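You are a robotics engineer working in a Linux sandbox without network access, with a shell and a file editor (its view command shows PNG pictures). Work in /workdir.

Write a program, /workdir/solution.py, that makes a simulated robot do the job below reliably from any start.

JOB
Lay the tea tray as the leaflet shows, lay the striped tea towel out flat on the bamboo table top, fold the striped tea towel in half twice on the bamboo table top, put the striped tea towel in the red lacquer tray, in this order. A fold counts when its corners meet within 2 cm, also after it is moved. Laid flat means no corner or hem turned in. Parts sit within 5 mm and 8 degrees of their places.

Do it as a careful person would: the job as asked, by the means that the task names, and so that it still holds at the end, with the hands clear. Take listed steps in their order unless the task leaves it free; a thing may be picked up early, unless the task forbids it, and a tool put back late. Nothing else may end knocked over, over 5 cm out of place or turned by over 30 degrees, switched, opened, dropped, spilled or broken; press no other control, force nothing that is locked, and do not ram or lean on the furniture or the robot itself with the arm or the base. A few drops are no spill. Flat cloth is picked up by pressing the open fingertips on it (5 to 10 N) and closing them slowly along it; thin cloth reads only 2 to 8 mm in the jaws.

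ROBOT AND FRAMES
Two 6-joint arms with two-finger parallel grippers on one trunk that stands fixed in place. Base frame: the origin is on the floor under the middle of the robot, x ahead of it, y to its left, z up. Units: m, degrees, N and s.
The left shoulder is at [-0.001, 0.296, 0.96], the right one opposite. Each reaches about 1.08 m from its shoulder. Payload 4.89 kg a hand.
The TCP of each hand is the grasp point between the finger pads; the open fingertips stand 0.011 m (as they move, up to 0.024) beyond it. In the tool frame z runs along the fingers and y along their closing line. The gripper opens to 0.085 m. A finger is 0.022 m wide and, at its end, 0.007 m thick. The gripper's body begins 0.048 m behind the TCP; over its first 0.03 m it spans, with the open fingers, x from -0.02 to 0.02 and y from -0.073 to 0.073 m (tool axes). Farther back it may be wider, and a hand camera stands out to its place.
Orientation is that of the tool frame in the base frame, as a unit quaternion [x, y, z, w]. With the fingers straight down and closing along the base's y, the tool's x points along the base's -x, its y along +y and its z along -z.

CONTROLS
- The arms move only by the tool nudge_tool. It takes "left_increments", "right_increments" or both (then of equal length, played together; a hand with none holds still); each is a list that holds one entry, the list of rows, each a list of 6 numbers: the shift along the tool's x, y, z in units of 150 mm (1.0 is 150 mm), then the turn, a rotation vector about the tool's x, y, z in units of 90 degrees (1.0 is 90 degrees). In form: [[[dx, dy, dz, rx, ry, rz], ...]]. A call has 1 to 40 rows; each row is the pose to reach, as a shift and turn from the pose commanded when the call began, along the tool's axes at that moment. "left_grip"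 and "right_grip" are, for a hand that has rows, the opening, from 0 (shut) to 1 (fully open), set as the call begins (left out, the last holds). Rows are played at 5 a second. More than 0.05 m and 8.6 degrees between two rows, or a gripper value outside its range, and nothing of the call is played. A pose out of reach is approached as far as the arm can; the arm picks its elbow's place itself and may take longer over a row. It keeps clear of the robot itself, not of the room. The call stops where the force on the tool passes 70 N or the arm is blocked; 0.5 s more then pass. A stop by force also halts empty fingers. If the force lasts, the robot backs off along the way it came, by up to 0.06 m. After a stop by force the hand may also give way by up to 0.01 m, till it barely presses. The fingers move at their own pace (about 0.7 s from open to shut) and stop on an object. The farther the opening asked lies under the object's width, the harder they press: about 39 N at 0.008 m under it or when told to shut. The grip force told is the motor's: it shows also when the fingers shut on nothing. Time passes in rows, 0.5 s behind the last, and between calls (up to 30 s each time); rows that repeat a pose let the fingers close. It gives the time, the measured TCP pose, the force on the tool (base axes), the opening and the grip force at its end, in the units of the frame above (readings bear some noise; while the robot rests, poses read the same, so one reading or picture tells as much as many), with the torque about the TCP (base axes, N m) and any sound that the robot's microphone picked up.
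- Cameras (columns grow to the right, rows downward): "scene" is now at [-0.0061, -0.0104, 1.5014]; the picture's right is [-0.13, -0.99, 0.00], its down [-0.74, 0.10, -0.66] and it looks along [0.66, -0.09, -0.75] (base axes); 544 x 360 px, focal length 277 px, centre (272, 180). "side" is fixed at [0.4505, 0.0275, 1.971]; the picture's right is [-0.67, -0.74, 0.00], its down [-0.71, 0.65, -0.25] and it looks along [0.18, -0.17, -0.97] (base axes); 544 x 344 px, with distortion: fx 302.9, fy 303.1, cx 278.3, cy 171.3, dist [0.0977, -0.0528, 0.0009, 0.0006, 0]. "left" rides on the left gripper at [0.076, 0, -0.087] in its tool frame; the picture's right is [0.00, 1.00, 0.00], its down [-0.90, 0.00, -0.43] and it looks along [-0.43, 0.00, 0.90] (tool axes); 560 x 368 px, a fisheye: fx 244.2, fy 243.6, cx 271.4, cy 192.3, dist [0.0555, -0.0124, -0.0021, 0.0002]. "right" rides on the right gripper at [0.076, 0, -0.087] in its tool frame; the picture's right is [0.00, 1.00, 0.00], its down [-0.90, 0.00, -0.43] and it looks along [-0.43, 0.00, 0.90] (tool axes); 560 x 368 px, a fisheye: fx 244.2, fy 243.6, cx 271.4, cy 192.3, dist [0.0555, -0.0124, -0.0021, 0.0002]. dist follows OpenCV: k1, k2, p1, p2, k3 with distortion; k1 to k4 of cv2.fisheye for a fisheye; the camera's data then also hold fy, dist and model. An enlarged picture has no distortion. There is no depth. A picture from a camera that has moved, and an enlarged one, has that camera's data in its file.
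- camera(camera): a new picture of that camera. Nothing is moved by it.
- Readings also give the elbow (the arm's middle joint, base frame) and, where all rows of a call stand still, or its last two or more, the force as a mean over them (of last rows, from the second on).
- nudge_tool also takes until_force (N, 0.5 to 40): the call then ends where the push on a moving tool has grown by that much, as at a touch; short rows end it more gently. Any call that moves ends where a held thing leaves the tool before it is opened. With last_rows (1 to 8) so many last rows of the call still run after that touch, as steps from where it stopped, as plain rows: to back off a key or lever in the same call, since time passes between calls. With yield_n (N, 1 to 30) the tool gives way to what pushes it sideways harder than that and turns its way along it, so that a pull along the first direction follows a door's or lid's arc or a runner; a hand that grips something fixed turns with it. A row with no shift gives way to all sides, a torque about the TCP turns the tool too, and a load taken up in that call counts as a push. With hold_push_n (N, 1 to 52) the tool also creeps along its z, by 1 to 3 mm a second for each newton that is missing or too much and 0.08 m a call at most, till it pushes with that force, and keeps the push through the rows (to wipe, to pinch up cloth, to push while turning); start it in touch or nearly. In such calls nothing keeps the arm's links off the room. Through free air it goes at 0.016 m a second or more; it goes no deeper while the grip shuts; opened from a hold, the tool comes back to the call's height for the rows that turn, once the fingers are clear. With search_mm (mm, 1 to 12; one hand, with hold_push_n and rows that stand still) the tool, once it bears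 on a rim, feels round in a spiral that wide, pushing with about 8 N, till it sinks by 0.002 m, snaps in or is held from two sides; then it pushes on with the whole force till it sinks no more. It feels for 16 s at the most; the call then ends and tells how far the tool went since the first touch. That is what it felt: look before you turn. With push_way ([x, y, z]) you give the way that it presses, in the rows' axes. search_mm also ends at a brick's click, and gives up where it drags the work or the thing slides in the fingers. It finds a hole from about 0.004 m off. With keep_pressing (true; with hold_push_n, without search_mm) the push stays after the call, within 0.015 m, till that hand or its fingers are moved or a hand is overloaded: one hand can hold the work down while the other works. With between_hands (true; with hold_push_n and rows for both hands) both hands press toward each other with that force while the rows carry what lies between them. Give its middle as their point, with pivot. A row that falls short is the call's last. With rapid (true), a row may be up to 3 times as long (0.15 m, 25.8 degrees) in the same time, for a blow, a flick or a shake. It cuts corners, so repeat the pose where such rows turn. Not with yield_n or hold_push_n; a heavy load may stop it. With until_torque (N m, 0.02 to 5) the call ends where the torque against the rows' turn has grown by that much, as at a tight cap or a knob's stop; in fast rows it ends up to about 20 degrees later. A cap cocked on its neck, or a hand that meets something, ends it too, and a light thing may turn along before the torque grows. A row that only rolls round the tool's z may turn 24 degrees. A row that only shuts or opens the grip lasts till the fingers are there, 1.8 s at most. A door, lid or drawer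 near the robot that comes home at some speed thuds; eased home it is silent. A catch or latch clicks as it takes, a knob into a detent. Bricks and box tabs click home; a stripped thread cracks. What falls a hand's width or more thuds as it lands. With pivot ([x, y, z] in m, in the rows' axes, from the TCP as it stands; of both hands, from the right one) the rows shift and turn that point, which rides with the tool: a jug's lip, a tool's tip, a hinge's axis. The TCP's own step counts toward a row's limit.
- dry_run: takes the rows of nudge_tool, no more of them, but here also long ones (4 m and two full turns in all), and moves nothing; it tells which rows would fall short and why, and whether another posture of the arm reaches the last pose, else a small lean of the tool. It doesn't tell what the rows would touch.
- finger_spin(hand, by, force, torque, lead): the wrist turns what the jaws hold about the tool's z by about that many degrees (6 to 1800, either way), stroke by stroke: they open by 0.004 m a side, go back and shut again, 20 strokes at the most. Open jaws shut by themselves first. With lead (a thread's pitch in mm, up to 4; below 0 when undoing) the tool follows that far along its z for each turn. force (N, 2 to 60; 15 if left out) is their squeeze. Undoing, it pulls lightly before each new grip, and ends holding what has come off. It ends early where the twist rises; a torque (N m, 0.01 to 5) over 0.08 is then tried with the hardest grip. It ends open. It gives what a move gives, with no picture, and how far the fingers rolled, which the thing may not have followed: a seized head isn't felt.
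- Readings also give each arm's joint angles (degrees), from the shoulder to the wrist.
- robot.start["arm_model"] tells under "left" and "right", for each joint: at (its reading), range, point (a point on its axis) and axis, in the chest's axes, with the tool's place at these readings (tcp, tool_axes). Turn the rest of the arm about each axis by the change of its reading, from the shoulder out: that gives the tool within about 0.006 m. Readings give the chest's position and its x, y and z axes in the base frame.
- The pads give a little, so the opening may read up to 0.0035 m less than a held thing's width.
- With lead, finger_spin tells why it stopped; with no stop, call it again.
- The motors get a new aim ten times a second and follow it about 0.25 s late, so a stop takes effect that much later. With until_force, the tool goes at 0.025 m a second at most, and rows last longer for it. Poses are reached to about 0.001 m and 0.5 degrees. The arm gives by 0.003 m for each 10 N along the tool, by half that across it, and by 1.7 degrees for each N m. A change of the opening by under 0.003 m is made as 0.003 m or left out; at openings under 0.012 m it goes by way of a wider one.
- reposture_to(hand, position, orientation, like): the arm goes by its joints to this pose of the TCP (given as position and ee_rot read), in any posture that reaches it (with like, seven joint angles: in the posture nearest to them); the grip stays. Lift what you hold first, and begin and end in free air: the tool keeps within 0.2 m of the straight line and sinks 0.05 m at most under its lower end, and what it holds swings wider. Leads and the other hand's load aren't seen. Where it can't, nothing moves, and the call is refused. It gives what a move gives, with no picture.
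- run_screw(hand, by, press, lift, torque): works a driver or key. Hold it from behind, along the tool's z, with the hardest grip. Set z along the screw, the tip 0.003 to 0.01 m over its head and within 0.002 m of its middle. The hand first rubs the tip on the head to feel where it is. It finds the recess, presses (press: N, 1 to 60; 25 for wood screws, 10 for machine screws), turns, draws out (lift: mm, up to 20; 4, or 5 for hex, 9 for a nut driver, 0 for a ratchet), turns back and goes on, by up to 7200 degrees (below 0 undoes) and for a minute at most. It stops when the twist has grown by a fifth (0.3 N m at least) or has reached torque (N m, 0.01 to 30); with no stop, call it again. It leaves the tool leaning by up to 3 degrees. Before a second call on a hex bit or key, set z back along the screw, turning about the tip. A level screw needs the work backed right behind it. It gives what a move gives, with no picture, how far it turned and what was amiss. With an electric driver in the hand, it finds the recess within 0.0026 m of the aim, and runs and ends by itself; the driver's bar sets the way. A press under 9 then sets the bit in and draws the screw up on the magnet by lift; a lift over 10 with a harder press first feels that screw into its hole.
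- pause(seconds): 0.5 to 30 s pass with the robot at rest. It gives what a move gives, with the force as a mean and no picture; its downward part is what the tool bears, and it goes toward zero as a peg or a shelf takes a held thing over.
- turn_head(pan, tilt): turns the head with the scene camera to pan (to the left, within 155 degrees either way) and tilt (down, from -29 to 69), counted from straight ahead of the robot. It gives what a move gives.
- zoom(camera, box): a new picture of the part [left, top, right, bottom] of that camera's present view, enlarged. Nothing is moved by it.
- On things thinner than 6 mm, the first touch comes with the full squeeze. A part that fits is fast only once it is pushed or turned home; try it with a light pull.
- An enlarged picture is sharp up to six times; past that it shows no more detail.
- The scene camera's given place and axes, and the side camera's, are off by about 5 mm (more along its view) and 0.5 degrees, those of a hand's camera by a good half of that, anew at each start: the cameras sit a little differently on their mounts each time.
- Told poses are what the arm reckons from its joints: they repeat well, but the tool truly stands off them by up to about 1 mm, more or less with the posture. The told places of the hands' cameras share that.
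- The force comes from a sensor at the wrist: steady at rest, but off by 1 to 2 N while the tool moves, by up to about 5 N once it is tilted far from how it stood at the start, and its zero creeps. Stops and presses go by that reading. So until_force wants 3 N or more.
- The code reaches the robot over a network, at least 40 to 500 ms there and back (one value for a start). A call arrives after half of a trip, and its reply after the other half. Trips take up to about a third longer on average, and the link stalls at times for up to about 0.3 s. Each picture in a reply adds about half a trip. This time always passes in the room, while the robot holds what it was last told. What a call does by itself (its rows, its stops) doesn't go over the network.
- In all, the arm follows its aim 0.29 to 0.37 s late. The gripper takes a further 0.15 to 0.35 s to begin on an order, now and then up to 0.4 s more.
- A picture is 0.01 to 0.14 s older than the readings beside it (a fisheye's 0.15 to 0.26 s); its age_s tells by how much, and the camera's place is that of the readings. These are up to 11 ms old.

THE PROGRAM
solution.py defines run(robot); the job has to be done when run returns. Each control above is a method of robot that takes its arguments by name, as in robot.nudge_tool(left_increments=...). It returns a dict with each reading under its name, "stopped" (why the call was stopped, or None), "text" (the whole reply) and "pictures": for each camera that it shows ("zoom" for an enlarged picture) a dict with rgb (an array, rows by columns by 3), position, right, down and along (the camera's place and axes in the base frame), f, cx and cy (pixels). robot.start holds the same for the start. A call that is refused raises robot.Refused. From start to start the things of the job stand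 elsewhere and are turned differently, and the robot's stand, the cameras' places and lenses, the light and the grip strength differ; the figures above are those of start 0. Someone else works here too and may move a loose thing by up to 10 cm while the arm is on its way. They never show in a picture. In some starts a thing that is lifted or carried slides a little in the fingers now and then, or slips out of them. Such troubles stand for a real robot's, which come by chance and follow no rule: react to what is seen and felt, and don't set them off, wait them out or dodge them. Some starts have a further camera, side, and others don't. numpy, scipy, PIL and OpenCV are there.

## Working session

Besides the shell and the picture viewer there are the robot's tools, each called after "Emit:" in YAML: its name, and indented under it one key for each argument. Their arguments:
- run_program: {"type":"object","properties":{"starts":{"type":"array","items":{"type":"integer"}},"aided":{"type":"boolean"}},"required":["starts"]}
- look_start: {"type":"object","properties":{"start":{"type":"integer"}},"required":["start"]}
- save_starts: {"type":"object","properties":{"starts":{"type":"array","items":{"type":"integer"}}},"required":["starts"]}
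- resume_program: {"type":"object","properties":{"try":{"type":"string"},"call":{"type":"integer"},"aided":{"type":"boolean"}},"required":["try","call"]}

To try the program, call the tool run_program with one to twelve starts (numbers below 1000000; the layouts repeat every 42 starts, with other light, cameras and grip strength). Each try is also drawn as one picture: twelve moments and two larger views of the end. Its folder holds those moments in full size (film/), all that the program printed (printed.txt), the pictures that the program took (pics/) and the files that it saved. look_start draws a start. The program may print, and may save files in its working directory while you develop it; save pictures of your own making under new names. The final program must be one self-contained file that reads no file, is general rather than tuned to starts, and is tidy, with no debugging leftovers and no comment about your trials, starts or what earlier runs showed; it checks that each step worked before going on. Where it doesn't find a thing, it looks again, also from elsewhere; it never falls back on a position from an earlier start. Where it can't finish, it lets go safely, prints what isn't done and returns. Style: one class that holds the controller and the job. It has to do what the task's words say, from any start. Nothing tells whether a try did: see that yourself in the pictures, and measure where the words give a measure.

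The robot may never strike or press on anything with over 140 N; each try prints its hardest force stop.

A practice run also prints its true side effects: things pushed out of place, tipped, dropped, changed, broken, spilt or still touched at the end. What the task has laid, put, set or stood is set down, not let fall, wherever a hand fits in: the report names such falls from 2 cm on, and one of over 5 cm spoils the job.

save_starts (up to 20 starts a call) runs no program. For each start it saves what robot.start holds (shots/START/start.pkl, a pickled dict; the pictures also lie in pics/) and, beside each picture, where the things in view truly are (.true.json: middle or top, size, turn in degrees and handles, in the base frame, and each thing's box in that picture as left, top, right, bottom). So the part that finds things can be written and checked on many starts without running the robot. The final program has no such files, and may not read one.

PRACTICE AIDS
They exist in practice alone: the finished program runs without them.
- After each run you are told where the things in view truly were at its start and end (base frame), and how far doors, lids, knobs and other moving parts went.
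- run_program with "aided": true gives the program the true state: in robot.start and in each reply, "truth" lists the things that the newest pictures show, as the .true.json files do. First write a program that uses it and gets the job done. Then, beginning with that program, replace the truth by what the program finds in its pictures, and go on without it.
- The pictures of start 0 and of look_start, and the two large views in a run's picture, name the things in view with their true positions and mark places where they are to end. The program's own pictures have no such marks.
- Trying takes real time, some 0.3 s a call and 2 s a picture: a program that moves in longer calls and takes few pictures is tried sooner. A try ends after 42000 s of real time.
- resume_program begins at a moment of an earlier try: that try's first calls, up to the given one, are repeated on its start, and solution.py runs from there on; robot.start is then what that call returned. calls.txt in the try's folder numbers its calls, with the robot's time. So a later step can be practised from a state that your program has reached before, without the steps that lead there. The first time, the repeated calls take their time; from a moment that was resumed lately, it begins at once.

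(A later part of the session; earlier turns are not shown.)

View /workdir/view/m.jpg

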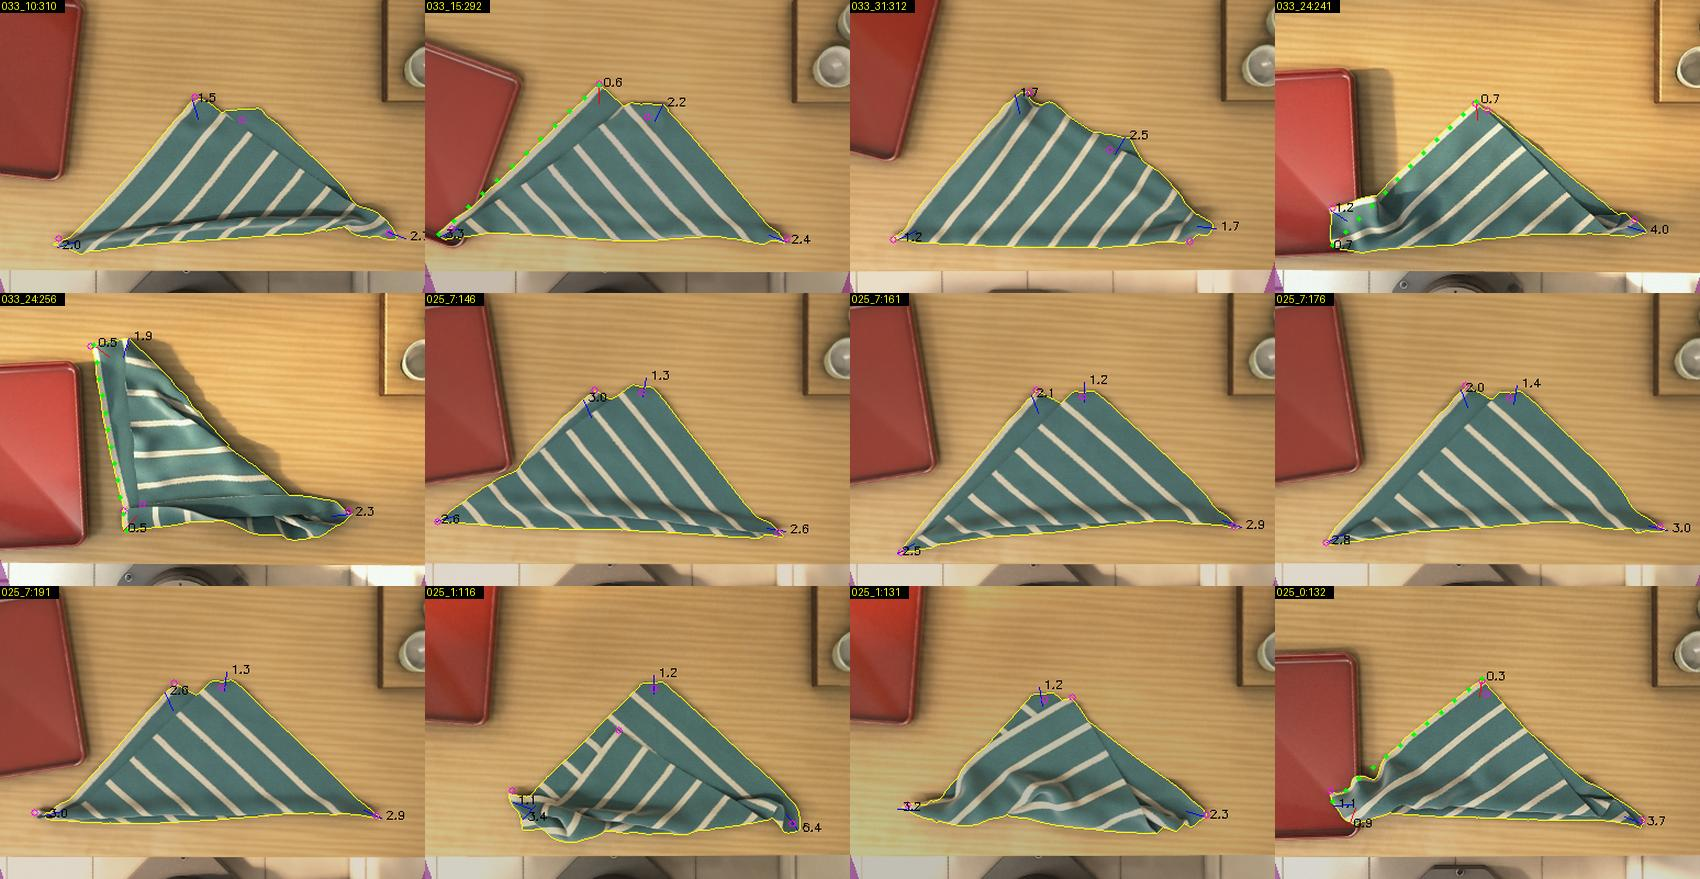

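```bash
cd /workdir && wc -l src/*.py && cat src/00_head.py src/10_geom.py src/40_ctrl.py
```

```text
   64 src/00_head.py
  130 src/10_geom.py
  143 src/20_vision.py
  200 src/25_teavision.py
  156 src/30_clothvision.py
  158 src/40_ctrl.py
  311 src/50_tea.py
  445 src/60_cloth.py
    4 src/90_run.py
 1611 total
"""Lay the tea tray, then spread the tea towel, fold it twice and put it in the red tray."""
import contextlib

import cv2
import numpy as np
from scipy import ndimage, optimize
from scipy.spatial.transform import Rotation

X, Y, Z = np.eye(3)
HANDS = ("left", "right")
OTHER = {"left": "right", "right": "left"}
SIDE = {"left": 1, "right": -1}
OPEN = 0.085
JOINT_MARGINS = np.array([(3, -3), (3, -3), (18, -5.5), (3, -3), (3, -3), (3, -3)])
TABLE = 0.74
LINK_RADII = np.array([0.07, 0.063, 0.055, 0.05])
WALL_MARGIN = 0.012
# The wrist has to stay ahead of this x or above this z, or it meets the trunk.
TRUNK = (0.25, 0.865)

# The tea set. The tray's axes: x along its length toward the cups, y to the left of that.
TRAY_HALF, TRAY_TOP, RECESS_FLOOR = np.array([0.1125, 0.07]), 0.023, 0.018
RECESSES = np.array([(-0.0565, 0.0), (0.0495, -0.026), (0.018, 0.0335), (0.0805, 0.0335)])
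RECESS_RADII = (0.0268, 0.0165, 0.0165, 0.0165)
# ring: radius and height of the edge that a part is measured by; grip: width and height of the place
# where it is held; low: how far down on it the fingers come; play: the room it has in its seat.
PARTS = {
    "teapot": {"radius": 0.033, "height": 0.055, "ring": (0.0204, 0.055), "grip": (0.066, 0.030),
               "low": 0.013, "play": 0.004},
    "lid": {"radius": 0.0245, "height": 0.028, "ring": (0.0248, 0.007), "grip": (0.0146, 0.025),
            "low": 0.015, "play": 0.002},
    "cup": {"radius": 0.025, "height": 0.033, "ring": (0.0252, 0.033), "grip": (0.049, 0.032),
            "low": 0.013, "play": 0.003},
}
# Spout and handle as chains of balls: distance from the pot's axis, height, radius.
SPOUT = np.array([(32, 24, 6.5), (47, 30, 5.2), (56, 50, 3.5)]) / 1000
HANDLE = np.array([(-30, 41, 3.7), (-46, 44, 3.7), (-54, 39, 3.7), (-55, 28, 3.7),
                   (-50, 21, 3.7), (-33, 18, 3.7)]) / 1000
LID_SEAT = 0.048
# The leaflet's order: each part with its recess and its height over the table.
PLACES = (("teapot", 0, RECESS_FLOOR), ("lid", 0, RECESS_FLOOR + LID_SEAT),
          ("cup", 1, RECESS_FLOOR), ("cup", 2, RECESS_FLOOR), ("cup", 3, RECESS_FLOOR))
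MAP_STEP = 0.0025
TRAVEL = TABLE + 0.15
GRIP_PLAY = 0.015
HOVER = 0.018
LEFT_REST = np.array([0.5, 0.25, 1.05, 0, 0, 0])

# The towel: length and width, and the openings that pinch it where it lies flat and at a fold.
TOWEL = np.array([0.355, 0.298])
HALVED, QUARTERED = TOWEL / (2, 1), TOWEL / 2
PINCH, CREASE, NIP = 0.042, 0.035, 0.03
# How far an end juts over the table's edge; heading and lean of the fingers that take it; their yaw once it is turned.
JUT, SCOOP, TURNED = 0.021, {"left": (-76, 40), "right": (87, 45)}, {"left": -5, "right": -163}
# The way of a finger under that end: how far inside the corner, how high over the table, and the opening.
SCOOPING = ((-0.005, 0, 0.06), (-0.005, -0.028, 0.06), (0.017, -0.028, 0.06), (0.017, -0.004, 0.03), (0.017, 0.005, 0))
# The way of an end that is turned over: its share of the towel's length, its height, and its share of the roll.
PAGE = ((0.06, 0.045, 0.2), (0.3, 0.1, 0.5), (0.5, 0.115, 0.6), (0.7, 0.09, 0.7), (0.95, 0.025, 0.95), (1, 0, 1))
# Fingertips that turn the towel on the table have to turn this much farther than it.
SLIP = 1.1
VIEW_STEP = 0.0015
RED_TRAY, RED_FLOOR, RED_RIM = np.array([0.245, 0.215]), 0.004, 0.018
# The stages of the way along which cloth is laid out, and the fingers' lean at its end.
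LAYING, BRUSH = np.array([0, 0.1, 0.25, 0.45, 0.65, 0.85, 1]), 35


def vec(*parts):
    return np.hstack(parts).astype(float)


def norm(v):
    return np.linalg.norm(v, axis=-1)


def unit(v):
    return np.asarray(v, float) / max(norm(v), 1e-9)


def heading(v):
    return np.degrees(np.arctan2(v[1], v[0]))


def towards(degrees):
    return np.stack([np.cos(np.radians(degrees)), np.sin(np.radians(degrees))], -1)


def wrap(degrees, period=360.0):
    return (degrees + period / 2) % period - period / 2


def rot(axis, degrees):
    return cv2.Rodrigues(unit(axis) * np.radians(degrees))[0]


def rotvec(R):
    return Rotation.from_matrix(R).as_rotvec()


def pose(position, yaw=0.0, lean=(0.0, 0.0)):
    """A hand's pose: TCP, turn about the vertical, and the level way (degrees) the fingertips swing."""
    return vec(position, yaw, lean)


def above(p, height):
    return p + vec(height * Z, 0, 0, 0)


def axes(p):
    """The tool's axes at a pose."""
    swing = cv2.Rodrigues(np.radians([p[5], -p[4], 0.0]))[0]
    return swing @ rot(Z, p[3]) @ np.diag([-1.0, 1.0, -1.0])


def pose_of(position, R):
    lean = unit(R[:2, 2]) * np.degrees(np.arccos(np.clip(-R[2, 2], -1, 1)))
    turn = axes(pose(position, 0.0, lean)).T @ R
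    return pose(position, -heading(turn[:2, 0]), lean)


def arm_chain(model, chest):
    """The moving joints of an arm, in the base frame."""
    keep = [i for i, a in enumerate(model["axis"]) if norm(a) > 0.5]
    return {"keep": keep, "at": np.array(model["at"])[keep], "range": np.array(model["range"])[keep],
            "point": np.array(model["point"])[keep] + chest, "axis": [unit(model["axis"][i]) for i in keep],
            "tcp": np.array(model["tcp"]) + chest, "axes": np.array(model["tool_axes"]).T}


def forward(arm, joints):
    """TCP, tool axes, joint points and joint axes of an arm."""
    R, t, points, ways = np.eye(3), np.zeros(3), [], []
    for p, a, angle in zip(arm["point"], arm["axis"], np.radians(joints - arm["at"])):
        points.append(R @ p + t)
        ways.append(R @ a)
        turn = cv2.Rodrigues(a * angle)[0]
        t, R = t + R @ (p - turn @ p), R @ turn
    return R @ arm["tcp"] + t, R @ arm["axes"], np.array(points), np.array(ways)


def inverse(arm, p, joints):
    """Joint angles for a pose, well inside their ranges and near the given ones, or None."""
    R, (low, high) = axes(p), (arm["range"] + JOINT_MARGINS).T
    for _ in range(30):
        tcp, now, points, ways = forward(arm, joints)
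        error = vec(p[:3] - tcp, 0.3 * cv2.Rodrigues(R @ now.T)[0].ravel())
        if norm(error) < 5e-4:
            return joints
        J = np.vstack([np.cross(ways, tcp - points).T, 0.3 * ways.T])
        step = np.degrees(np.linalg.solve(J.T @ J + 1e-4 * np.eye(6), J.T @ error))
        joints = np.clip(joints + step * min(1, 30 / np.abs(step).max()), low, high)
    return None


def fingertip(opening):
    """How far the fingertips stand beyond the TCP."""
    return np.sqrt(0.055 ** 2 - (opening / 2 - 0.006) ** 2) - 0.030


def tip_pose(spot, yaw, lean, opening):
    """The pose at which the fingertips have their lowest edge at a spot."""
    p = pose(spot, yaw, lean)
    R = axes(p)
    p[:3] += np.abs(R[2, :2]) @ (0.011, opening / 2 + 0.007) * Z - fingertip(opening) * R[:, 2]
    return p


def laying_track(end, way, length, drag):
    """Fingertip places that lay hanging cloth out behind them, so that its hem trails from the first touch."""
    height = np.array([1.02, 0.95, 0.83, 0.62, 0.36, 0.1, 0]) * length
    return end + np.outer((LAYING - 1) * (length + drag), way) + np.outer(height, Z)


def finger_sections(opening):
    """Cross-sections (z, half width, inner y, outer y) of a finger, from its tip back."""
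    tip, y = fingertip(opening), opening / 2
    return [(tip, 0.011, y, y + 0.007), (tip - 0.037, 0.0135, y, y + 0.017),
            (tip - 0.05, 0.018, y, y + 0.03), (-0.078, 0.02, 0.035, 0.073)]


def hand_hull(opening):
    """Points on the outside of the gripper and its camera, in the tool's axes."""
    sections = np.array(finger_sections(opening))
    sections = np.vstack([np.linspace(a, b, 4) for a, b in zip(sections, sections[1:])])
    fingers = [(a * x, side * y, z) for z, x, *ys in sections for y in ys for a in (-1, 0, 1) for side in (-1, 1)]
    body = [(*0.04 * towards(a), z) for a in range(0, 360, 45) for z in (-0.08, -0.12)]
    camera = [(0.076 + x, y, -0.095 + z) for x in (-0.02, 0.03) for y in (-0.025, 0, 0.025) for z in (-0.025, 0.02)]
    return np.array(fingers + body + camera)


def arm_balls(arm, joints):
    """The forearm and the wrist as balls: rows of x, y, z and radius."""
    tcp, R, points, _ = forward(arm, joints)
    chain = [*points[2:5], tcp - 0.242 * R[:, 2], tcp - 0.12 * R[:, 2]]
    balls = np.vstack([np.linspace(a + 0.02 * unit(a - b), b, 10) for a, b in zip(chain, chain[1:])])
    return np.c_[balls, np.full(len(balls), 0.05)]


class TeaJob:
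    """The controller and the job. A step that can't be done raises RuntimeError."""

    def __init__(self, robot):
        self.robot = robot
        self.first = self.now = robot.start
        chest = np.array(robot.start["chest position"])
        self.arm = {h: arm_chain(robot.start["arm_model"][h], chest) for h in HANDS}
        self.mount = {h: np.zeros(6) for h in HANDS}
        self.wall = None
        self.front = None
        self.back = None
        self.tray = None
        self.seated = {}
        self.red_tray = None
        self.lane = None

    # ---------------------------------------------------------------- moving

    def call(self, name, **arguments):
        reply = getattr(self.robot, name)(**arguments)
        if "left_position" in reply:
            self.now = reply
        return reply

    def frame(self, hand):
        return np.array(self.now[hand + "_position"]), Rotation.from_quat(self.now[hand + "_ee_rot"]).as_matrix()

    def at(self, hand):
        return pose_of(*self.frame(hand))

    def tip(self, hand):
        tcp, R = self.frame(hand)
        return tcp + fingertip(self.opening(hand)) * R[:, 2]

    def opening(self, hand):
        return self.now[hand + "_gripper_width"]

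    def joints(self, hand):
        return np.array(self.now[hand + "_joint angles"])[self.arm[hand]["keep"]]

    def posture(self, hand, p):
        """The joint angles at a pose; None if it is out of reach."""
        arm = self.arm[hand]
        seed = arm["at"].copy()
        seed[-1] += np.sign(arm["axis"][-1][2]) * (p[3] - pose_of(arm["tcp"], arm["axes"])[3])
        return inverse(arm, p, seed)

    def gap_between(self, poses):
        """How far the two arms stay from each other at their poses."""
        a, b = (np.vstack([arm_balls(self.arm[h], self.posture(h, p)),
                           np.pad(p[:3] + hand_hull(PINCH) @ axes(p).T, ((0, 0), (0, 1)))]) for h, p in poses.items())
        return (norm(a[:, None, :3] - b[:, :3]) - a[:, 3:] - b[:, 3]).min()

    def wall_room(self, hand, p, opening=OPEN):
        """How far arm and hand stay from the wall at a pose; None if it is out of reach."""
        arm, joints = self.arm[hand], self.posture(hand, p)
        if joints is None:
            return None
        if self.wall is None:
            return np.inf
        points = forward(arm, joints)[2]
        if (points[4, ::2] < TRUNK).all():
            return None
        return min((points[2:, 1] - LINK_RADII).min(), (p[:3] + hand_hull(opening) @ axes(p).T)[:, 1].min()) - self.wall

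    def possible(self, hand, p, opening=OPEN, margin=WALL_MARGIN):
        room = self.wall_room(hand, p, opening)
        return room is not None and room >= margin

    def leaned(self, hand, spot, yaw=0.0, lean=(0.0, 0.0), opening=OPEN):
        """A pose with the fingertips at a spot, leaning as little more as reach and wall require."""
        outward = unit(spot[:2] - self.arm[hand]["point"][0][:2])
        more = [d * way for d in range(5, 61, 5) for way in (outward, -Y[:2], unit(outward - Y[:2]), -outward)]
        for extra in [np.zeros(2)] + more:
            p = tip_pose(spot, yaw, lean + extra, opening)
            if self.possible(hand, p, opening):
                return p
        raise RuntimeError(f"the {hand} hand can't reach {np.round(spot, 2)}")

    def move(self, paths, speed=0.22, turn=38.0, grip=None, hold=0, **options):
        """Leads one or both hands through lists of poses; tells why they were stopped, or None."""
        knots = {h: np.vstack([self.at(h), path]) for h, path in paths.items()}
        seconds = 1e-3
        for k in knots.values():
            d = np.diff(k, axis=0)
            swing = np.hypot(d[:, 3], norm(d[:, 4:])) + 0.3 * np.minimum(np.abs(d[:, 3]), norm(d[:, 4:]))
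            seconds = np.maximum(seconds, np.maximum(norm(d[:, :3]) / speed, swing / turn))
        times = vec(0, np.cumsum(seconds))
        count = int(np.ceil(times[-1] * 5))
        steps = np.ones(1) if times[-1] < 0.1 else vec(0.5, np.ones(count - 1), 0.5)
        moments = np.cumsum(vec(steps, np.zeros(hold))) / steps.sum() * times[-1]
        rows = {h: np.stack([np.interp(moments, times, c) for c in k.T], 1) for h, k in knots.items()}
        return self.play(rows, grip, **options)

    def play(self, rows, grip=None, **options):
        for hand, poses in rows.items():
            limit = min(0.002, (self.wall_room(hand, self.at(hand), self.opening(hand)) or 0) - 0.002)
            rooms = [self.wall_room(hand, p, self.opening(hand)) for p in poses[::-3]]
            if any(room is not None and room < limit for room in rooms):
                raise RuntimeError(f"the {hand} arm's way leads into the wall")
        count = len(next(iter(rows.values())))
        for part in np.array_split(np.arange(count), int(np.ceil(count / 40))):
            arguments = dict(options)
            for hand, poses in rows.items():
                tcp, R = self.frame(hand)
                arguments[hand + "_increments"] = [[
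                    vec((p[:3] - tcp) @ R / 0.15, rotvec(R.T @ axes(p)) / (np.pi / 2)).tolist() for p in poses[part]]]
                if grip is not None:
                    arguments[hand + "_grip"] = float(np.clip(grip / OPEN, 0, 1))
            stopped = self.call("nudge_tool", **arguments)["stopped"]
            if stopped:
                return stopped
            if not options and any(norm((self.at(h) - poses[part[-1]])[:3]) > 0.025 for h, poses in rows.items()):
                return "out of reach"
        return None

    def go(self, hand, *path, **how):
        return self.move({hand: path}, **how)

    def shifted(self, hand, by):
        return self.at(hand) + vec(by, 0, 0, 0)

    def set_grip(self, hands, opening, **how):
        return self.move({h: [self.at(h)] for h in hands}, grip=opening, **how)

    # ---------------------------------------------------------------- looking

    def look(self, hand, at=None, radius=None):
        """A picture from a hand's camera; with a point and a radius, an enlarged one of that spot."""
        tcp, R = self.frame(hand)
        if at is None:
            pic = self.call("camera", camera=hand)["pictures"][hand]
        else:
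            pic = self.call("zoom", camera=hand, box=self.zoom_box(hand, at, radius))["pictures"]["zoom"]
        pic = remounted(pic, self.mount[hand])
        ahead = [b for b in self.arm_blocks(OTHER[hand]) if ((b - pic["position"]) @ pic["along"]).min() > 0.02]
        pic["mask"] = unhidden(pic, [*(tcp + finger_blocks(self.opening(hand)) @ R.T), *ahead])
        pic["tone"] = (pic["rgb"].astype(np.float32) + 1) / wood_colour(pic["rgb"], pic["mask"])
        return pic

    def arm_blocks(self, hand):
        tcp, R = self.frame(hand)
        hull = hand_hull(self.opening(hand))
        ball = [vec(np.cos(up) * towards(a), np.sin(up)) for a in range(0, 360, 45) for up in (-1, 0, 1)]
        return [*(tcp + finger_blocks(self.opening(hand)) @ R.T), tcp + hull[hull[:, 2] < -0.069] @ R.T,
                *(b[:3] + 1.1 * b[3] * np.array(ball) for b in arm_balls(self.arm[hand], self.joints(hand)))]

    def zoom_box(self, hand, at, radius):
        first, (tcp, R) = self.first, self.frame(hand)
        wide = first["pictures"][hand]
        spot = first[hand + "_position"] + Rotation.from_quat(first[hand + "_ee_rot"]).apply((at - tcp) @ R)
        size = np.array(wide["rgb"].shape[1::-1])
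        half = np.clip(wide["f"] * np.arctan(radius / norm(spot - wide["position"])), 35, size[1] / 2)
        middle = np.clip(project(wide, spot), half, size - half)
        return [int(v) for v in vec(middle - half, middle + half)]
```

```bash
cd /workdir && sed -n 1,420p src/60_cloth.py
```

```text
    # ---------------------------------------------------------------- handling cloth

    def rest(self, hand):
        spot = vec(self.front + 0.05, self.wall + 0.54 + 0.35 * SIDE[hand], 1.0)
        if norm(self.tip(hand) - spot) > 0.03:
            self.travel({hand: self.leaned(hand, spot)})

    def look_down(self, centre, height, radius):
        """An enlarged picture of a spot on the table, from the right camera that high over it."""
        self.rest("left")
        spot = vec(centre[0] + 0.076 - 0.1 * height, centre[1], TABLE + height - 0.1)
        self.travel({"right": self.leaned("right", spot)}, TABLE + 0.11, grip=OPEN)
        return self.look("right", vec(centre, TABLE), radius)

    def survey(self):
        """The towel as it lies; if it isn't on the free strip, it is sought round about."""
        for x, y in ((0.2, 0.03), (0.25, 0.22), (0.3, -0.15), (0.1, 0.1)):
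            centre = vec(self.front + x, self.lane + y)
            view = towel_view(self.look_down(centre, 0.47, 0.31), centre, 0.31, self.front)
            if covered(view) > 0.08:
                return view
        raise RuntimeError("the towel was not found")

    def find_red_tray(self):
        for x, y in ((0.22, 0.68), (0.15, 0.66), (0.3, 0.68), (0.22, 0.6)):
            centre = vec(self.front + x, self.wall + y)
            found = find_red_tray(self.look_down(centre, 0.45, 0.31), centre)
            if found:
                self.red_tray = found
                return found
        raise RuntimeError("the red tray was not found")

    def find_lane(self):
        """Finds the middle of the free strip between the two trays."""
        middle, turn = self.find_red_tray()
        self.lane = (self.tray[1] + TRAY_HALF[0] + middle[1] - np.abs(towards(90 - turn)) @ RED_TRAY / 2) / 2

    def obstacles(self):
        """How high things stand that the fingers must keep off; beyond the table's edge they can't press."""
        points, (middle, turn) = map_points(), self.red_tray
        inside = (RED_TRAY / 2 - np.abs((points[..., :2] - middle) @ rot(Z, turn)[:2, :2])).min(-1)
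        low = np.maximum(RED_RIM * (np.abs(inside - 0.003) < 0.003), 0.004 * (points[..., 0] < self.front - 0.012))
        return widened(np.maximum(self.fixtures(), TABLE + low), 0.007)

    def pinch_pose(self, hand, spot, ridge, yaw=0.0, tilt=0.0, opening=PINCH, askew=0):
        """The pose that pinches up a ridge with that heading, as near to a yaw and a tilt as can be, or None."""
        ground, yaw = self.obstacles(), yaw + wrap(ridge - yaw, 180)
        swept = np.vstack([hand_hull(width) for width in np.linspace(0, opening, 3)])
        changes = [(turn, more) for turn in range(-askew, askew + 1, 15) for more in range(-40, 41, 10)
                   if abs(tilt + more) < 46 and abs(yaw + turn) < 170]
        for turn, more in sorted(changes, key=lambda change: np.hypot(1.5 * change[0], change[1])):
            lean = towards(yaw + turn) * (tilt + more)
            place = spot + towards(ridge) * 0.012 * abs(turn) / 45 + 0.008 * unit(lean)
            p = tip_pose(vec(place, TABLE + 0.002), yaw + turn, lean, opening)
            hull = p[:3] + swept @ axes(p).T
            if (hull[:, 2] > map_height(ground, hull)).all() and self.possible(hand, above(p, 0.03), opening):
                return p
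        return None

    def corner_pose(self, hand, tip, along, inward, yaw):
        """The pose that pinches a ridge along one hem of a corner, or else in some other way."""
        for ridge, across in ((along, inward), (inward, along)):
            p = self.pinch_pose(hand, tip + 0.018 * ridge + 0.03 * across, heading(ridge), yaw)
            if p is not None:
                return p
        return self.end_pose(hand, tip, unit(along + inward), yaw)

    def end_pose(self, hand, tip, inward, yaw):
        """The pose that gathers up an end of the towel, whatever its shape."""
        return self.pinch_pose(hand, tip + 0.028 * inward, heading(inward), yaw, 10, askew=45)

    def can_take(self, poses):
        return all(p is not None for p in poses.values()) and self.gap_between(poses) > 0.015

    def hover(self, poses, opening):
        if any(p is None for p in poses.values()):
            raise RuntimeError("the towel lies where the fingers can't get at it")
        self.travel({h: above(p, 0.03) for h, p in poses.items()}, TABLE + 0.1, grip=opening)

    def press(self, poses, force):
        self.move({h: [above(p, 0.002)] for h, p in poses.items()}, speed=0.05)
        self.set_grip(poses, None, hold=3, hold_push_n=force)

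    def lift_off(self, hands):
        self.move({h: [self.shifted(h, 0.05 * Z)] for h in hands}, speed=0.1)

    def let_go(self, hands):
        self.set_grip(hands, 0.05, hold=4)
        self.lift_off(hands)

    def pinch(self, poses, opening=PINCH, force=8):
        """Presses the open fingertips on the cloth and shuts them along it; a hand that gets none tries again."""
        self.hover(poses, opening)
        empty = poses
        for _ in range(2):
            self.press(empty, force)
            self.set_grip(empty, 0, hold=5, hold_push_n=force)
            empty = {h: p for h, p in empty.items() if h not in self.holding()}
            if not empty:
                return
            self.move({h: [above(p, 0.012)] for h, p in empty.items()}, speed=0.05, hold=1)
            self.set_grip(empty, opening, hold=3)
        self.let_go(poses)
        raise RuntimeError("the fingers got no hold of the towel")

    def holding(self):
        return [h for h in HANDS if 0.0008 < self.opening(h) < 0.018]

    def carry(self, paths, speed=0.2, **how):
        stopped = self.move(paths, speed, **how)
        if set(paths) - set(self.holding()):
            raise RuntimeError("the towel has left the fingers")
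        if stopped and "until_force" not in how:
            raise RuntimeError(f"the towel was held up ({stopped})")

    def side_by_side(self, track, span, yaws):
        return {h: [self.leaned(h, spot + SIDE[h] * span / 2 * Y, yaws[h], opening=0) for spot in track] for h in HANDS}

    def hang_taut(self, spot, longest, yaws):
        """Lifts the towel between both hands and draws it taut; tells how far apart they then are."""
        apart = self.tip("left") - self.tip("right")
        span = np.clip(norm(apart), 0.14, longest) - 0.015
        halfway = (apart + span * Y) / 2
        bulge = pose((span * unit(halfway) - halfway) / 2)
        self.carry({h: [lifted, (lifted + end) / 2 + SIDE[h] * bulge, end]
                    for h, (end,) in self.side_by_side([spot], span, yaws).items()
                    for lifted in [self.shifted(h, 0.05 * Z)]}, hold=2)
        self.carry(self.side_by_side([spot], longest, yaws), speed=0.008 + (longest - span) / 25, until_force=3.5)
        return self.tip("left")[1] - self.tip("right")[1] - 0.005

    def put_towel_down(self):
        """Lays whatever hangs in the fingers on the free strip, and lets go."""
        hands = self.holding()
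        if not hands:
            return
        for hand in set(HANDS) - set(hands):
            self.let_go([hand])
            self.rest(hand)
        middle = np.mean([self.tip(h) for h in hands], axis=0)
        track = [vec(middle[:2], TABLE + 0.46), vec(self.front + 0.3, self.lane, TABLE + 0.46),
                 vec(self.front + 0.1, self.lane, TABLE + 0.03)]
        self.move({h: [self.leaned(h, spot + (self.tip(h) - middle) * (1, 1, 0), self.at(h)[3], opening=0)
                       for spot in track] for h in hands})
        self.let_go(hands)

    # ---------------------------------------------------------------- spreading the towel

    def spread_towel(self):
        """Looks at the towel and works on it, again and again till it lies flat; gives its corners."""
        done = ["heaped"]
        for _ in range(30):
            view = self.survey()
            sheet = lies_as(view, TOWEL, 0.012)
            curled = [] if sheet is None else curled_corners(view, sheet)
            if sheet is not None and not curled:
                return sheet
            try:
                if curled and done[-1] != "stroked":
                    done.append("stroked")
                    for k in curled:
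                        self.stroke_out(sheet, k)
                else:
                    done.append(self.open_further(view, done, turn_over=bool(curled)))
            except RuntimeError as trouble:
                print(f"Spreading the towel anew: {trouble}.")
                done.append("heaped")
                self.put_towel_down()
                self.find_lane()
        raise RuntimeError("the towel would not lie flat")

    def open_further(self, view, done, turn_over):
        """Takes the towel by the best hold that it offers and lays it anew; tells how it was laid.
        The edge that trailed last is the cleanest; taken by its near edge, the towel is drawn in face down."""
        drawn = done[-1] == "drawn"
        ends = edge_ends(view, -X if drawn or turn_over else X) if lies_open(view) else None
        whole = ends and norm(ends["left"][0] - ends["right"][0]) > TOWEL[1] - (0.05 if drawn else 0.025)
        if whole and drawn:
            self.lay_flat(self.take_edge(ends))
            return "flat"
        if whole and done[-4:].count("flat") < 2:
            yaws = self.take_edge(ends)
        else:
            yaws = done[-1] == "doubled" and self.take_short_edge(view)
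        if yaws:
            self.draw_over_edge(yaws)
            return "drawn"
        if done[-5:].count("doubled") < 5 and self.take_ends(view, trailed=done[-1] == "doubled"):
            self.lay_doubled()
            return "doubled"
        self.shake_out(view)
        return "heaped"

    def shake_out(self, view):
        """Lifts the towel by its top layer, so that its folds fall open, and lays it on the free strip."""
        cloth = view["points"][grown(view["towel"], -10)][::200, :2]
        for spot in sorted(cloth, key=lambda spot: norm(spot - cloth.mean(0))):
            hand = "left" if spot[1] > self.lane else "right"
            p = self.pinch_pose(hand, spot, 0, opening=CREASE, askew=90)
            if p is not None:
                self.rest(OTHER[hand])
                self.pinch({hand: p}, CREASE)
                return self.put_towel_down()
        raise RuntimeError("the towel lies where it can't be pinched")

    def take_ends(self, view, trailed):
        """Pinches two ends of the towel that lie far apart, whatever its shape; tells whether it could.
        The end that has trailed is a corner, so it is one of the two if it can be."""
        line, own = outline(view)
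        line = line[own & (line[:, 0] > self.front + 0.015)]
        if len(line) == 0:
            return False
        pairs = [(way, way - 180) for way in range(30, 166, 15)] + trailed * [(15, -105), (105, -15)]
        pairs = [(max(ways) - min(ways), {h: end_of(view, line, towards(way)) for h, way in zip(HANDS, ways)})
                 for ways in pairs]
        for _, ends in sorted(pairs, key=lambda pair: pair[0] / 200 - norm(pair[1]["left"][0] - pair[1]["right"][0])):
            turn = wrap(heading(ends["left"][0] - ends["right"][0]) - 90)
            poses = {h: self.end_pose(h, *end, np.clip(turn - 75 * SIDE[h], -100, 100)) for h, end in ends.items()}
            if abs(turn) < 95 and self.can_take(poses):
                self.pinch(poses)
                return True
        return False

    def lay_doubled(self):
        """Lays the towel down doubled along the line between the hands, so that a corner trails."""
        yaws, depth = {h: -90 * SIDE[h] for h in HANDS}, TOWEL.prod() / norm(TOWEL)
        track = laying_track(vec(self.front + 0.07, self.lane, TABLE + 0.015), -X, depth, 0.05)
        span = self.hang_taut(track[0] + (-0.08, 0.06, 0.07), norm(TOWEL) - 0.03, yaws)
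        self.carry(self.side_by_side(track + max(span / 2 - 0.16, 0) * Y, span, yaws), speed=0.15)
        self.let_go(HANDS)

    def take_short_edge(self, view):
        """Pinches a corner and the far end of its short edge; gives the yaws that square it up, or None."""
        for hand, tip, along, inward, end in short_edges(view):
            turn = wrap(-90 * SIDE[hand] - heading(along))
            yaws = {h: np.clip(-45 * SIDE[h] - turn, -70, 70) for h in HANDS}
            poses = {hand: self.corner_pose(hand, tip, inward, along, yaws[hand]),
                     OTHER[hand]: self.end_pose(OTHER[hand], *end, yaws[OTHER[hand]])}
            if abs(turn) < 110 and self.can_take(poses):
                self.pinch(poses)
                return {h: np.clip(p[3] + turn, -140, 140) for h, p in poses.items()}
        return None

    def take_edge(self, ends):
        """Pinches both corners of an edge; gives the hands' yaws that square it up."""
        poses = {h: self.corner_pose(h, *end, -89 * SIDE[h]) for h, end in ends.items()}
        self.pinch(poses)
        return {h: poses[h][3] + wrap(-90 * SIDE[h] - heading(end[1])) for h, end in ends.items()}

    def draw_over_edge(self, yaws):
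        """Lets the towel hang in front of the table and draws it in over the edge, which smooths it."""
        edge = vec(self.front, self.lane, TABLE)
        span = self.hang_taut(edge + (0.1, 0, 0.37), TOWEL[1] - 0.03, yaws)
        track = edge + [(-0.05, 0, 0.36), (-0.05, 0, 0.15), (0.06, 0, 0.04), (0.2, 0, 0.025), (0.345, 0, 0.015)]
        self.carry(self.side_by_side(track, span, yaws), speed=0.15)
        self.let_go(HANDS)

    def lay_flat(self, yaws):
        """Lays the towel out toward the robot, lets the held hem unroll over the table's edge and slides it in."""
        edge = vec(self.front, self.lane, TABLE)
        track = [*laying_track(edge + (0.04, 0, 0.02), -X, 0.3, 0.04), edge + (-0.008, 0, 0.018)]
        span = self.hang_taut(edge + (0.25, 0, 0.36), TOWEL[1] - 0.03, yaws)
        self.carry(self.side_by_side([track[0] + 0.03 * Z], span, yaws), speed=0.12, hold=3)
        self.carry(self.side_by_side(track, span, yaws), speed=0.15, hold=1)
        self.let_go(HANDS)
        poses = {h: self.leaned(h, edge + (0.34, 0.11 * SIDE[h], 0.001), -60 * SIDE[h], opening=0) - pose(0.09 * X)
                 for h in HANDS}
        self.hover(poses, 0)
        self.press(poses, 3)
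        self.move({h: [self.shifted(h, 0.08 * X)] for h in HANDS}, speed=0.05, hold=2, hold_push_n=3)
        self.lift_off(HANDS)

    def stroke_out(self, sheet, k):
        """Strokes a curled corner outward with the shut fingertips and presses it down."""
        hand = "left" if k > 1 else "right"
        outward = unit(unit(sheet[k] - sheet[k - 1]) + unit(sheet[k] - sheet[k - 3]))
        corner = self.leaned(hand, vec(sheet[k], TABLE + 0.0042), wrap(heading(outward), 180), opening=0)
        start, end = (corner - pose(vec(inside * outward, 0)) for inside in (0.042, 0.006))
        self.rest(OTHER[hand])
        self.hover({hand: start}, 0)
        self.go(hand, start, speed=0.04, hold=2)
        self.go(hand, end, speed=0.02, hold=1)
        self.set_grip([hand], None, hold=10, hold_push_n=6)
        self.lift_off([hand])

    # ---------------------------------------------------------------- folding the towel

    def first_fold(self, sheet):
        """Pinches the towel at both ends of its middle line and lifts it till the halves hang together.
        They are drawn in over the table's edge, behind fingertips that lean like a brush."""
        ends = {"left": sheet[2:].mean(0), "right": sheet[:2].mean(0)}
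        ridge = unit(ends["left"] - ends["right"])
        self.pinch({h: self.pinch_pose(h, ends[h] - 0.02 * SIDE[h] * ridge, heading(ridge), -90 * SIDE[h], 0, CREASE)
                    for h in HANDS}, CREASE)
        span, edge = norm(self.tip("left") - self.tip("right")) - 0.001, vec(self.front, self.lane, TABLE)
        track = ((0.18, 0.19, 0), (-0.06, 0.2, 0), (-0.06, 0.08, 0), (0.04, 0.035, 10), (0.13, 0.02, 25), (0.23, 0.006, BRUSH))
        paths = {h: [self.leaned(h, edge + (x, SIDE[h] * span / 2, z), -90 * SIDE[h], -lean * X[:2], 0)
                     for x, z, lean in track] for h in HANDS}
        self.carry({h: path[:2] for h, path in paths.items()}, speed=0.12, hold=3)
        self.carry({h: path[2:] for h, path in paths.items()}, speed=0.1)
        self.slip_off(HANDS, 0.03 * (Z + X))
        return self.folded(HALVED)

    def slide(self, spot, yaw, track):
        """Presses the open left fingertips on the towel at a spot, and leads them through places and turns."""
        track = np.vstack([vec(spot, 0), track])
        for tilt in (0, 10, 20):
            path = [tip_pose(vec(x, y, TABLE + 0.005), yaw + turn, tilt * towards(yaw + turn), OPEN)
                    for x, y, turn in track]
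            if all(self.possible("left", above(p, 0.03)) for p in path):
                break
        self.rest("right")
        self.hover({"left": path[0]}, OPEN)
        self.press({"left": path[0]}, 4)
        sunk = self.at("left")[2] - path[0][2]
        self.go("left", *(above(p, sunk) for p in path[1:]), speed=0.05, turn=25, hold=1, hold_push_n=4)
        self.lift_off(["left"])

    def turn_to_edge(self, sheet):
        """Turns the once folded towel so that its fold is on the right and one end juts over the table's edge."""
        turn = -SLIP * heading(sheet[2:].sum(0) - sheet[:2].sum(0))
        self.slide(sheet.mean(0), 20, [(self.front + x, self.lane + y, share * turn)
                                       for x, y, share in ((0.16, 0, 0.33), (0.18, 0, 0.67), (0.17, 0.04, 1))])
        sheet = self.folded(HALVED[::-1])
        lengths = norm(sheet[[1, 2]] - sheet[[0, 3]])[:, None]
        for _ in range(3):
            end, turn = sheet[[0, 3]].mean(0), 90 - heading(sheet[3] - sheet[0])
            self.slide(end + 0.07 * towards(-turn), -turn, [(self.front + 0.069 - JUT, self.lane + 0.04, turn)])
            sheet = self.folded(HALVED[::-1], 0.04)
            # The jutting end droops, so its corners are reckoned from the far ones.
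            sheet[[0, 3]] = sheet[[1, 2]] + lengths * unit(sheet[0] + sheet[3] - sheet[1] - sheet[2])
            if np.abs(sheet[[0, 3], 0] + JUT - self.front).max() < 0.005:
                return sheet
        raise RuntimeError("the towel would not come to lie at the table's edge")

    def scoop_poses(self, hand, side):
        """The poses that lead the lower finger down beside a jutting corner, under it, and up with it."""
        best, lean = SCOOP[hand]
        for way in best - SIDE[hand] * np.arange(0, 19, 2):
            poses = []
            for inside, height, opening in SCOOPING:
                p = pose((self.front, side - inside * SIDE[hand], TABLE + height), way - 90, lean * towards(way))
                p = p - pose(axes(p) @ (0, -opening / 2, fingertip(opening)))
                hull = p[:3] + hand_hull(opening) @ axes(p).T
                lowest = hull[hull[:, 2] < TABLE + 0.003]
                poses.append(p + pose((self.front - 0.002 - lowest[:, 0].max()) * X))
            if all(self.possible(hand, p, PINCH) for p in [above(poses[0], 0.06), *poses]):
                return poses
        raise RuntimeError(f"the {hand} hand can't reach under the towel's end")

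    def take_by_faces(self, corners):
        poses = {h: self.scoop_poses(h, corner[1]) for h, corner in corners.items()}
        self.travel({h: poses[h][0] for h in HANDS}, TABLE + 0.1, grip=SCOOPING[0][2])
        for stage, (_, _, opening) in enumerate(SCOOPING[1:], 1):
            if self.move({h: [poses[h][stage]] for h in HANDS}, speed=0.05, grip=opening, hold=stage - 1):
                raise RuntimeError("a hand was stopped at the table's edge")
        if len(self.holding()) < 2:
            raise RuntimeError("the fingers missed the towel's end")

    def second_fold(self, sheet):
        """Takes one end of the towel by its corners and turns it over like a page."""
        sheet = self.turn_to_edge(sheet)
        self.take_by_faces({"left": sheet[3], "right": sheet[0]})
        across = (self.tip("left") - self.tip("right")) / 2
        half, middle = norm(across) - 0.001, self.tip("left") - across
        goal = vec(sheet[1:3].mean(0) - (0.012, 0), TABLE + 0.006)
        far, paths = vec(unit(sheet[2] - sheet[1]), 0), {}
        for hand in HANDS:
            start, end = middle + SIDE[hand] * (half - 0.002) * unit(across), goal + SIDE[hand] * half * far
            held, last = self.at(hand)[3:], vec(TURNED[hand], 0, -BRUSH * SIDE[hand])
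            turns = [held + rolled * (last - held) for _, _, rolled in PAGE]
            paths[hand] = [self.leaned(hand, start + share * (end - start) + height * Z, turn[0], turn[1:], 0)
                           for (share, height, _), turn in zip(PAGE, turns)]
        self.carry(paths, speed=0.1, hold=1)
        self.set_grip(HANDS, 0.02, hold=4)
        self.move({h: [self.shifted(h, (0, 0.03 * SIDE[h], 0.008))] for h in HANDS}, speed=0.05)
        return self.folded(QUARTERED[::-1])

    def slip_off(self, hands, by):
        """Opens the fingers just enough to leave a fold lying, and draws them away."""
        self.move({h: [self.shifted(h, 0.007 * Z)] for h in hands}, speed=0.01, grip=0.022, hold=4)
        self.move({h: [self.shifted(h, by)] for h in hands}, speed=0.06)

    def folded(self, size, tolerance=0.012):
        sheet = lies_as(self.survey(), size, tolerance)
        if sheet is None:
            raise RuntimeError("the fold came out uneven")
        return sheet

    def put_in_tray(self, sheet):
        """Takes the folded towel by the middle of its fold and draws it low over the rim, so that it never hangs."""
        middle, turn = self.find_red_tray()
        goal, way = vec(middle, TABLE), vec(towards(turn + 90), 0)
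        beside = goal - 0.235 * way
        beside[0] = np.clip(beside[0], self.front + 0.11, self.front + 0.29)
        spin = SLIP * (turn - heading(sheet[2:].sum(0) - sheet[:2].sum(0)))
        self.slide(sheet.mean(0), 20, np.linspace(vec(sheet.mean(0), 0), vec(beside[:2], spin), 4)[1:])
        sheet = self.folded(QUARTERED)

        def leaning(spot, lean):
            return self.leaned("left", spot, turn, -lean * way[:2], 0)

        fold = heading(sheet[2] - sheet[3])
        spot = vec(sheet[2:].mean(0) - 0.006 * towards(fold + 90), TABLE + 0.001)
        self.rest("right")
        self.pinch({"left": self.leaned("left", spot, fold, 8 * towards(fold - 90), NIP)}, NIP, force=4)
        track = ((-0.11, 0.06, 20), (-0.03, 0.05, 30), (0.03, 0.02, BRUSH), (0.078, 0.015, BRUSH))
        self.carry({"left": [leaning(goal + on * way + up * Z, lean) for on, up, lean in track]}, speed=0.06)
        self.slip_off(["left"], 0.04 * Z + 0.01 * way)
        pic = self.look_down(middle - (0, 0.08), 0.45, 0.25)
        if lies_as(towel_view(pic, middle, 0.2, self.front, RED_FLOOR + 0.004), QUARTERED, 0.015) is None:
            raise RuntimeError("the towel came to lie untidily in the tray")

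    # ---------------------------------------------------------------- the job

    def put_towel_away(self):
        for attempt in range(6):
            try:
                self.find_lane()
                if attempt:
```

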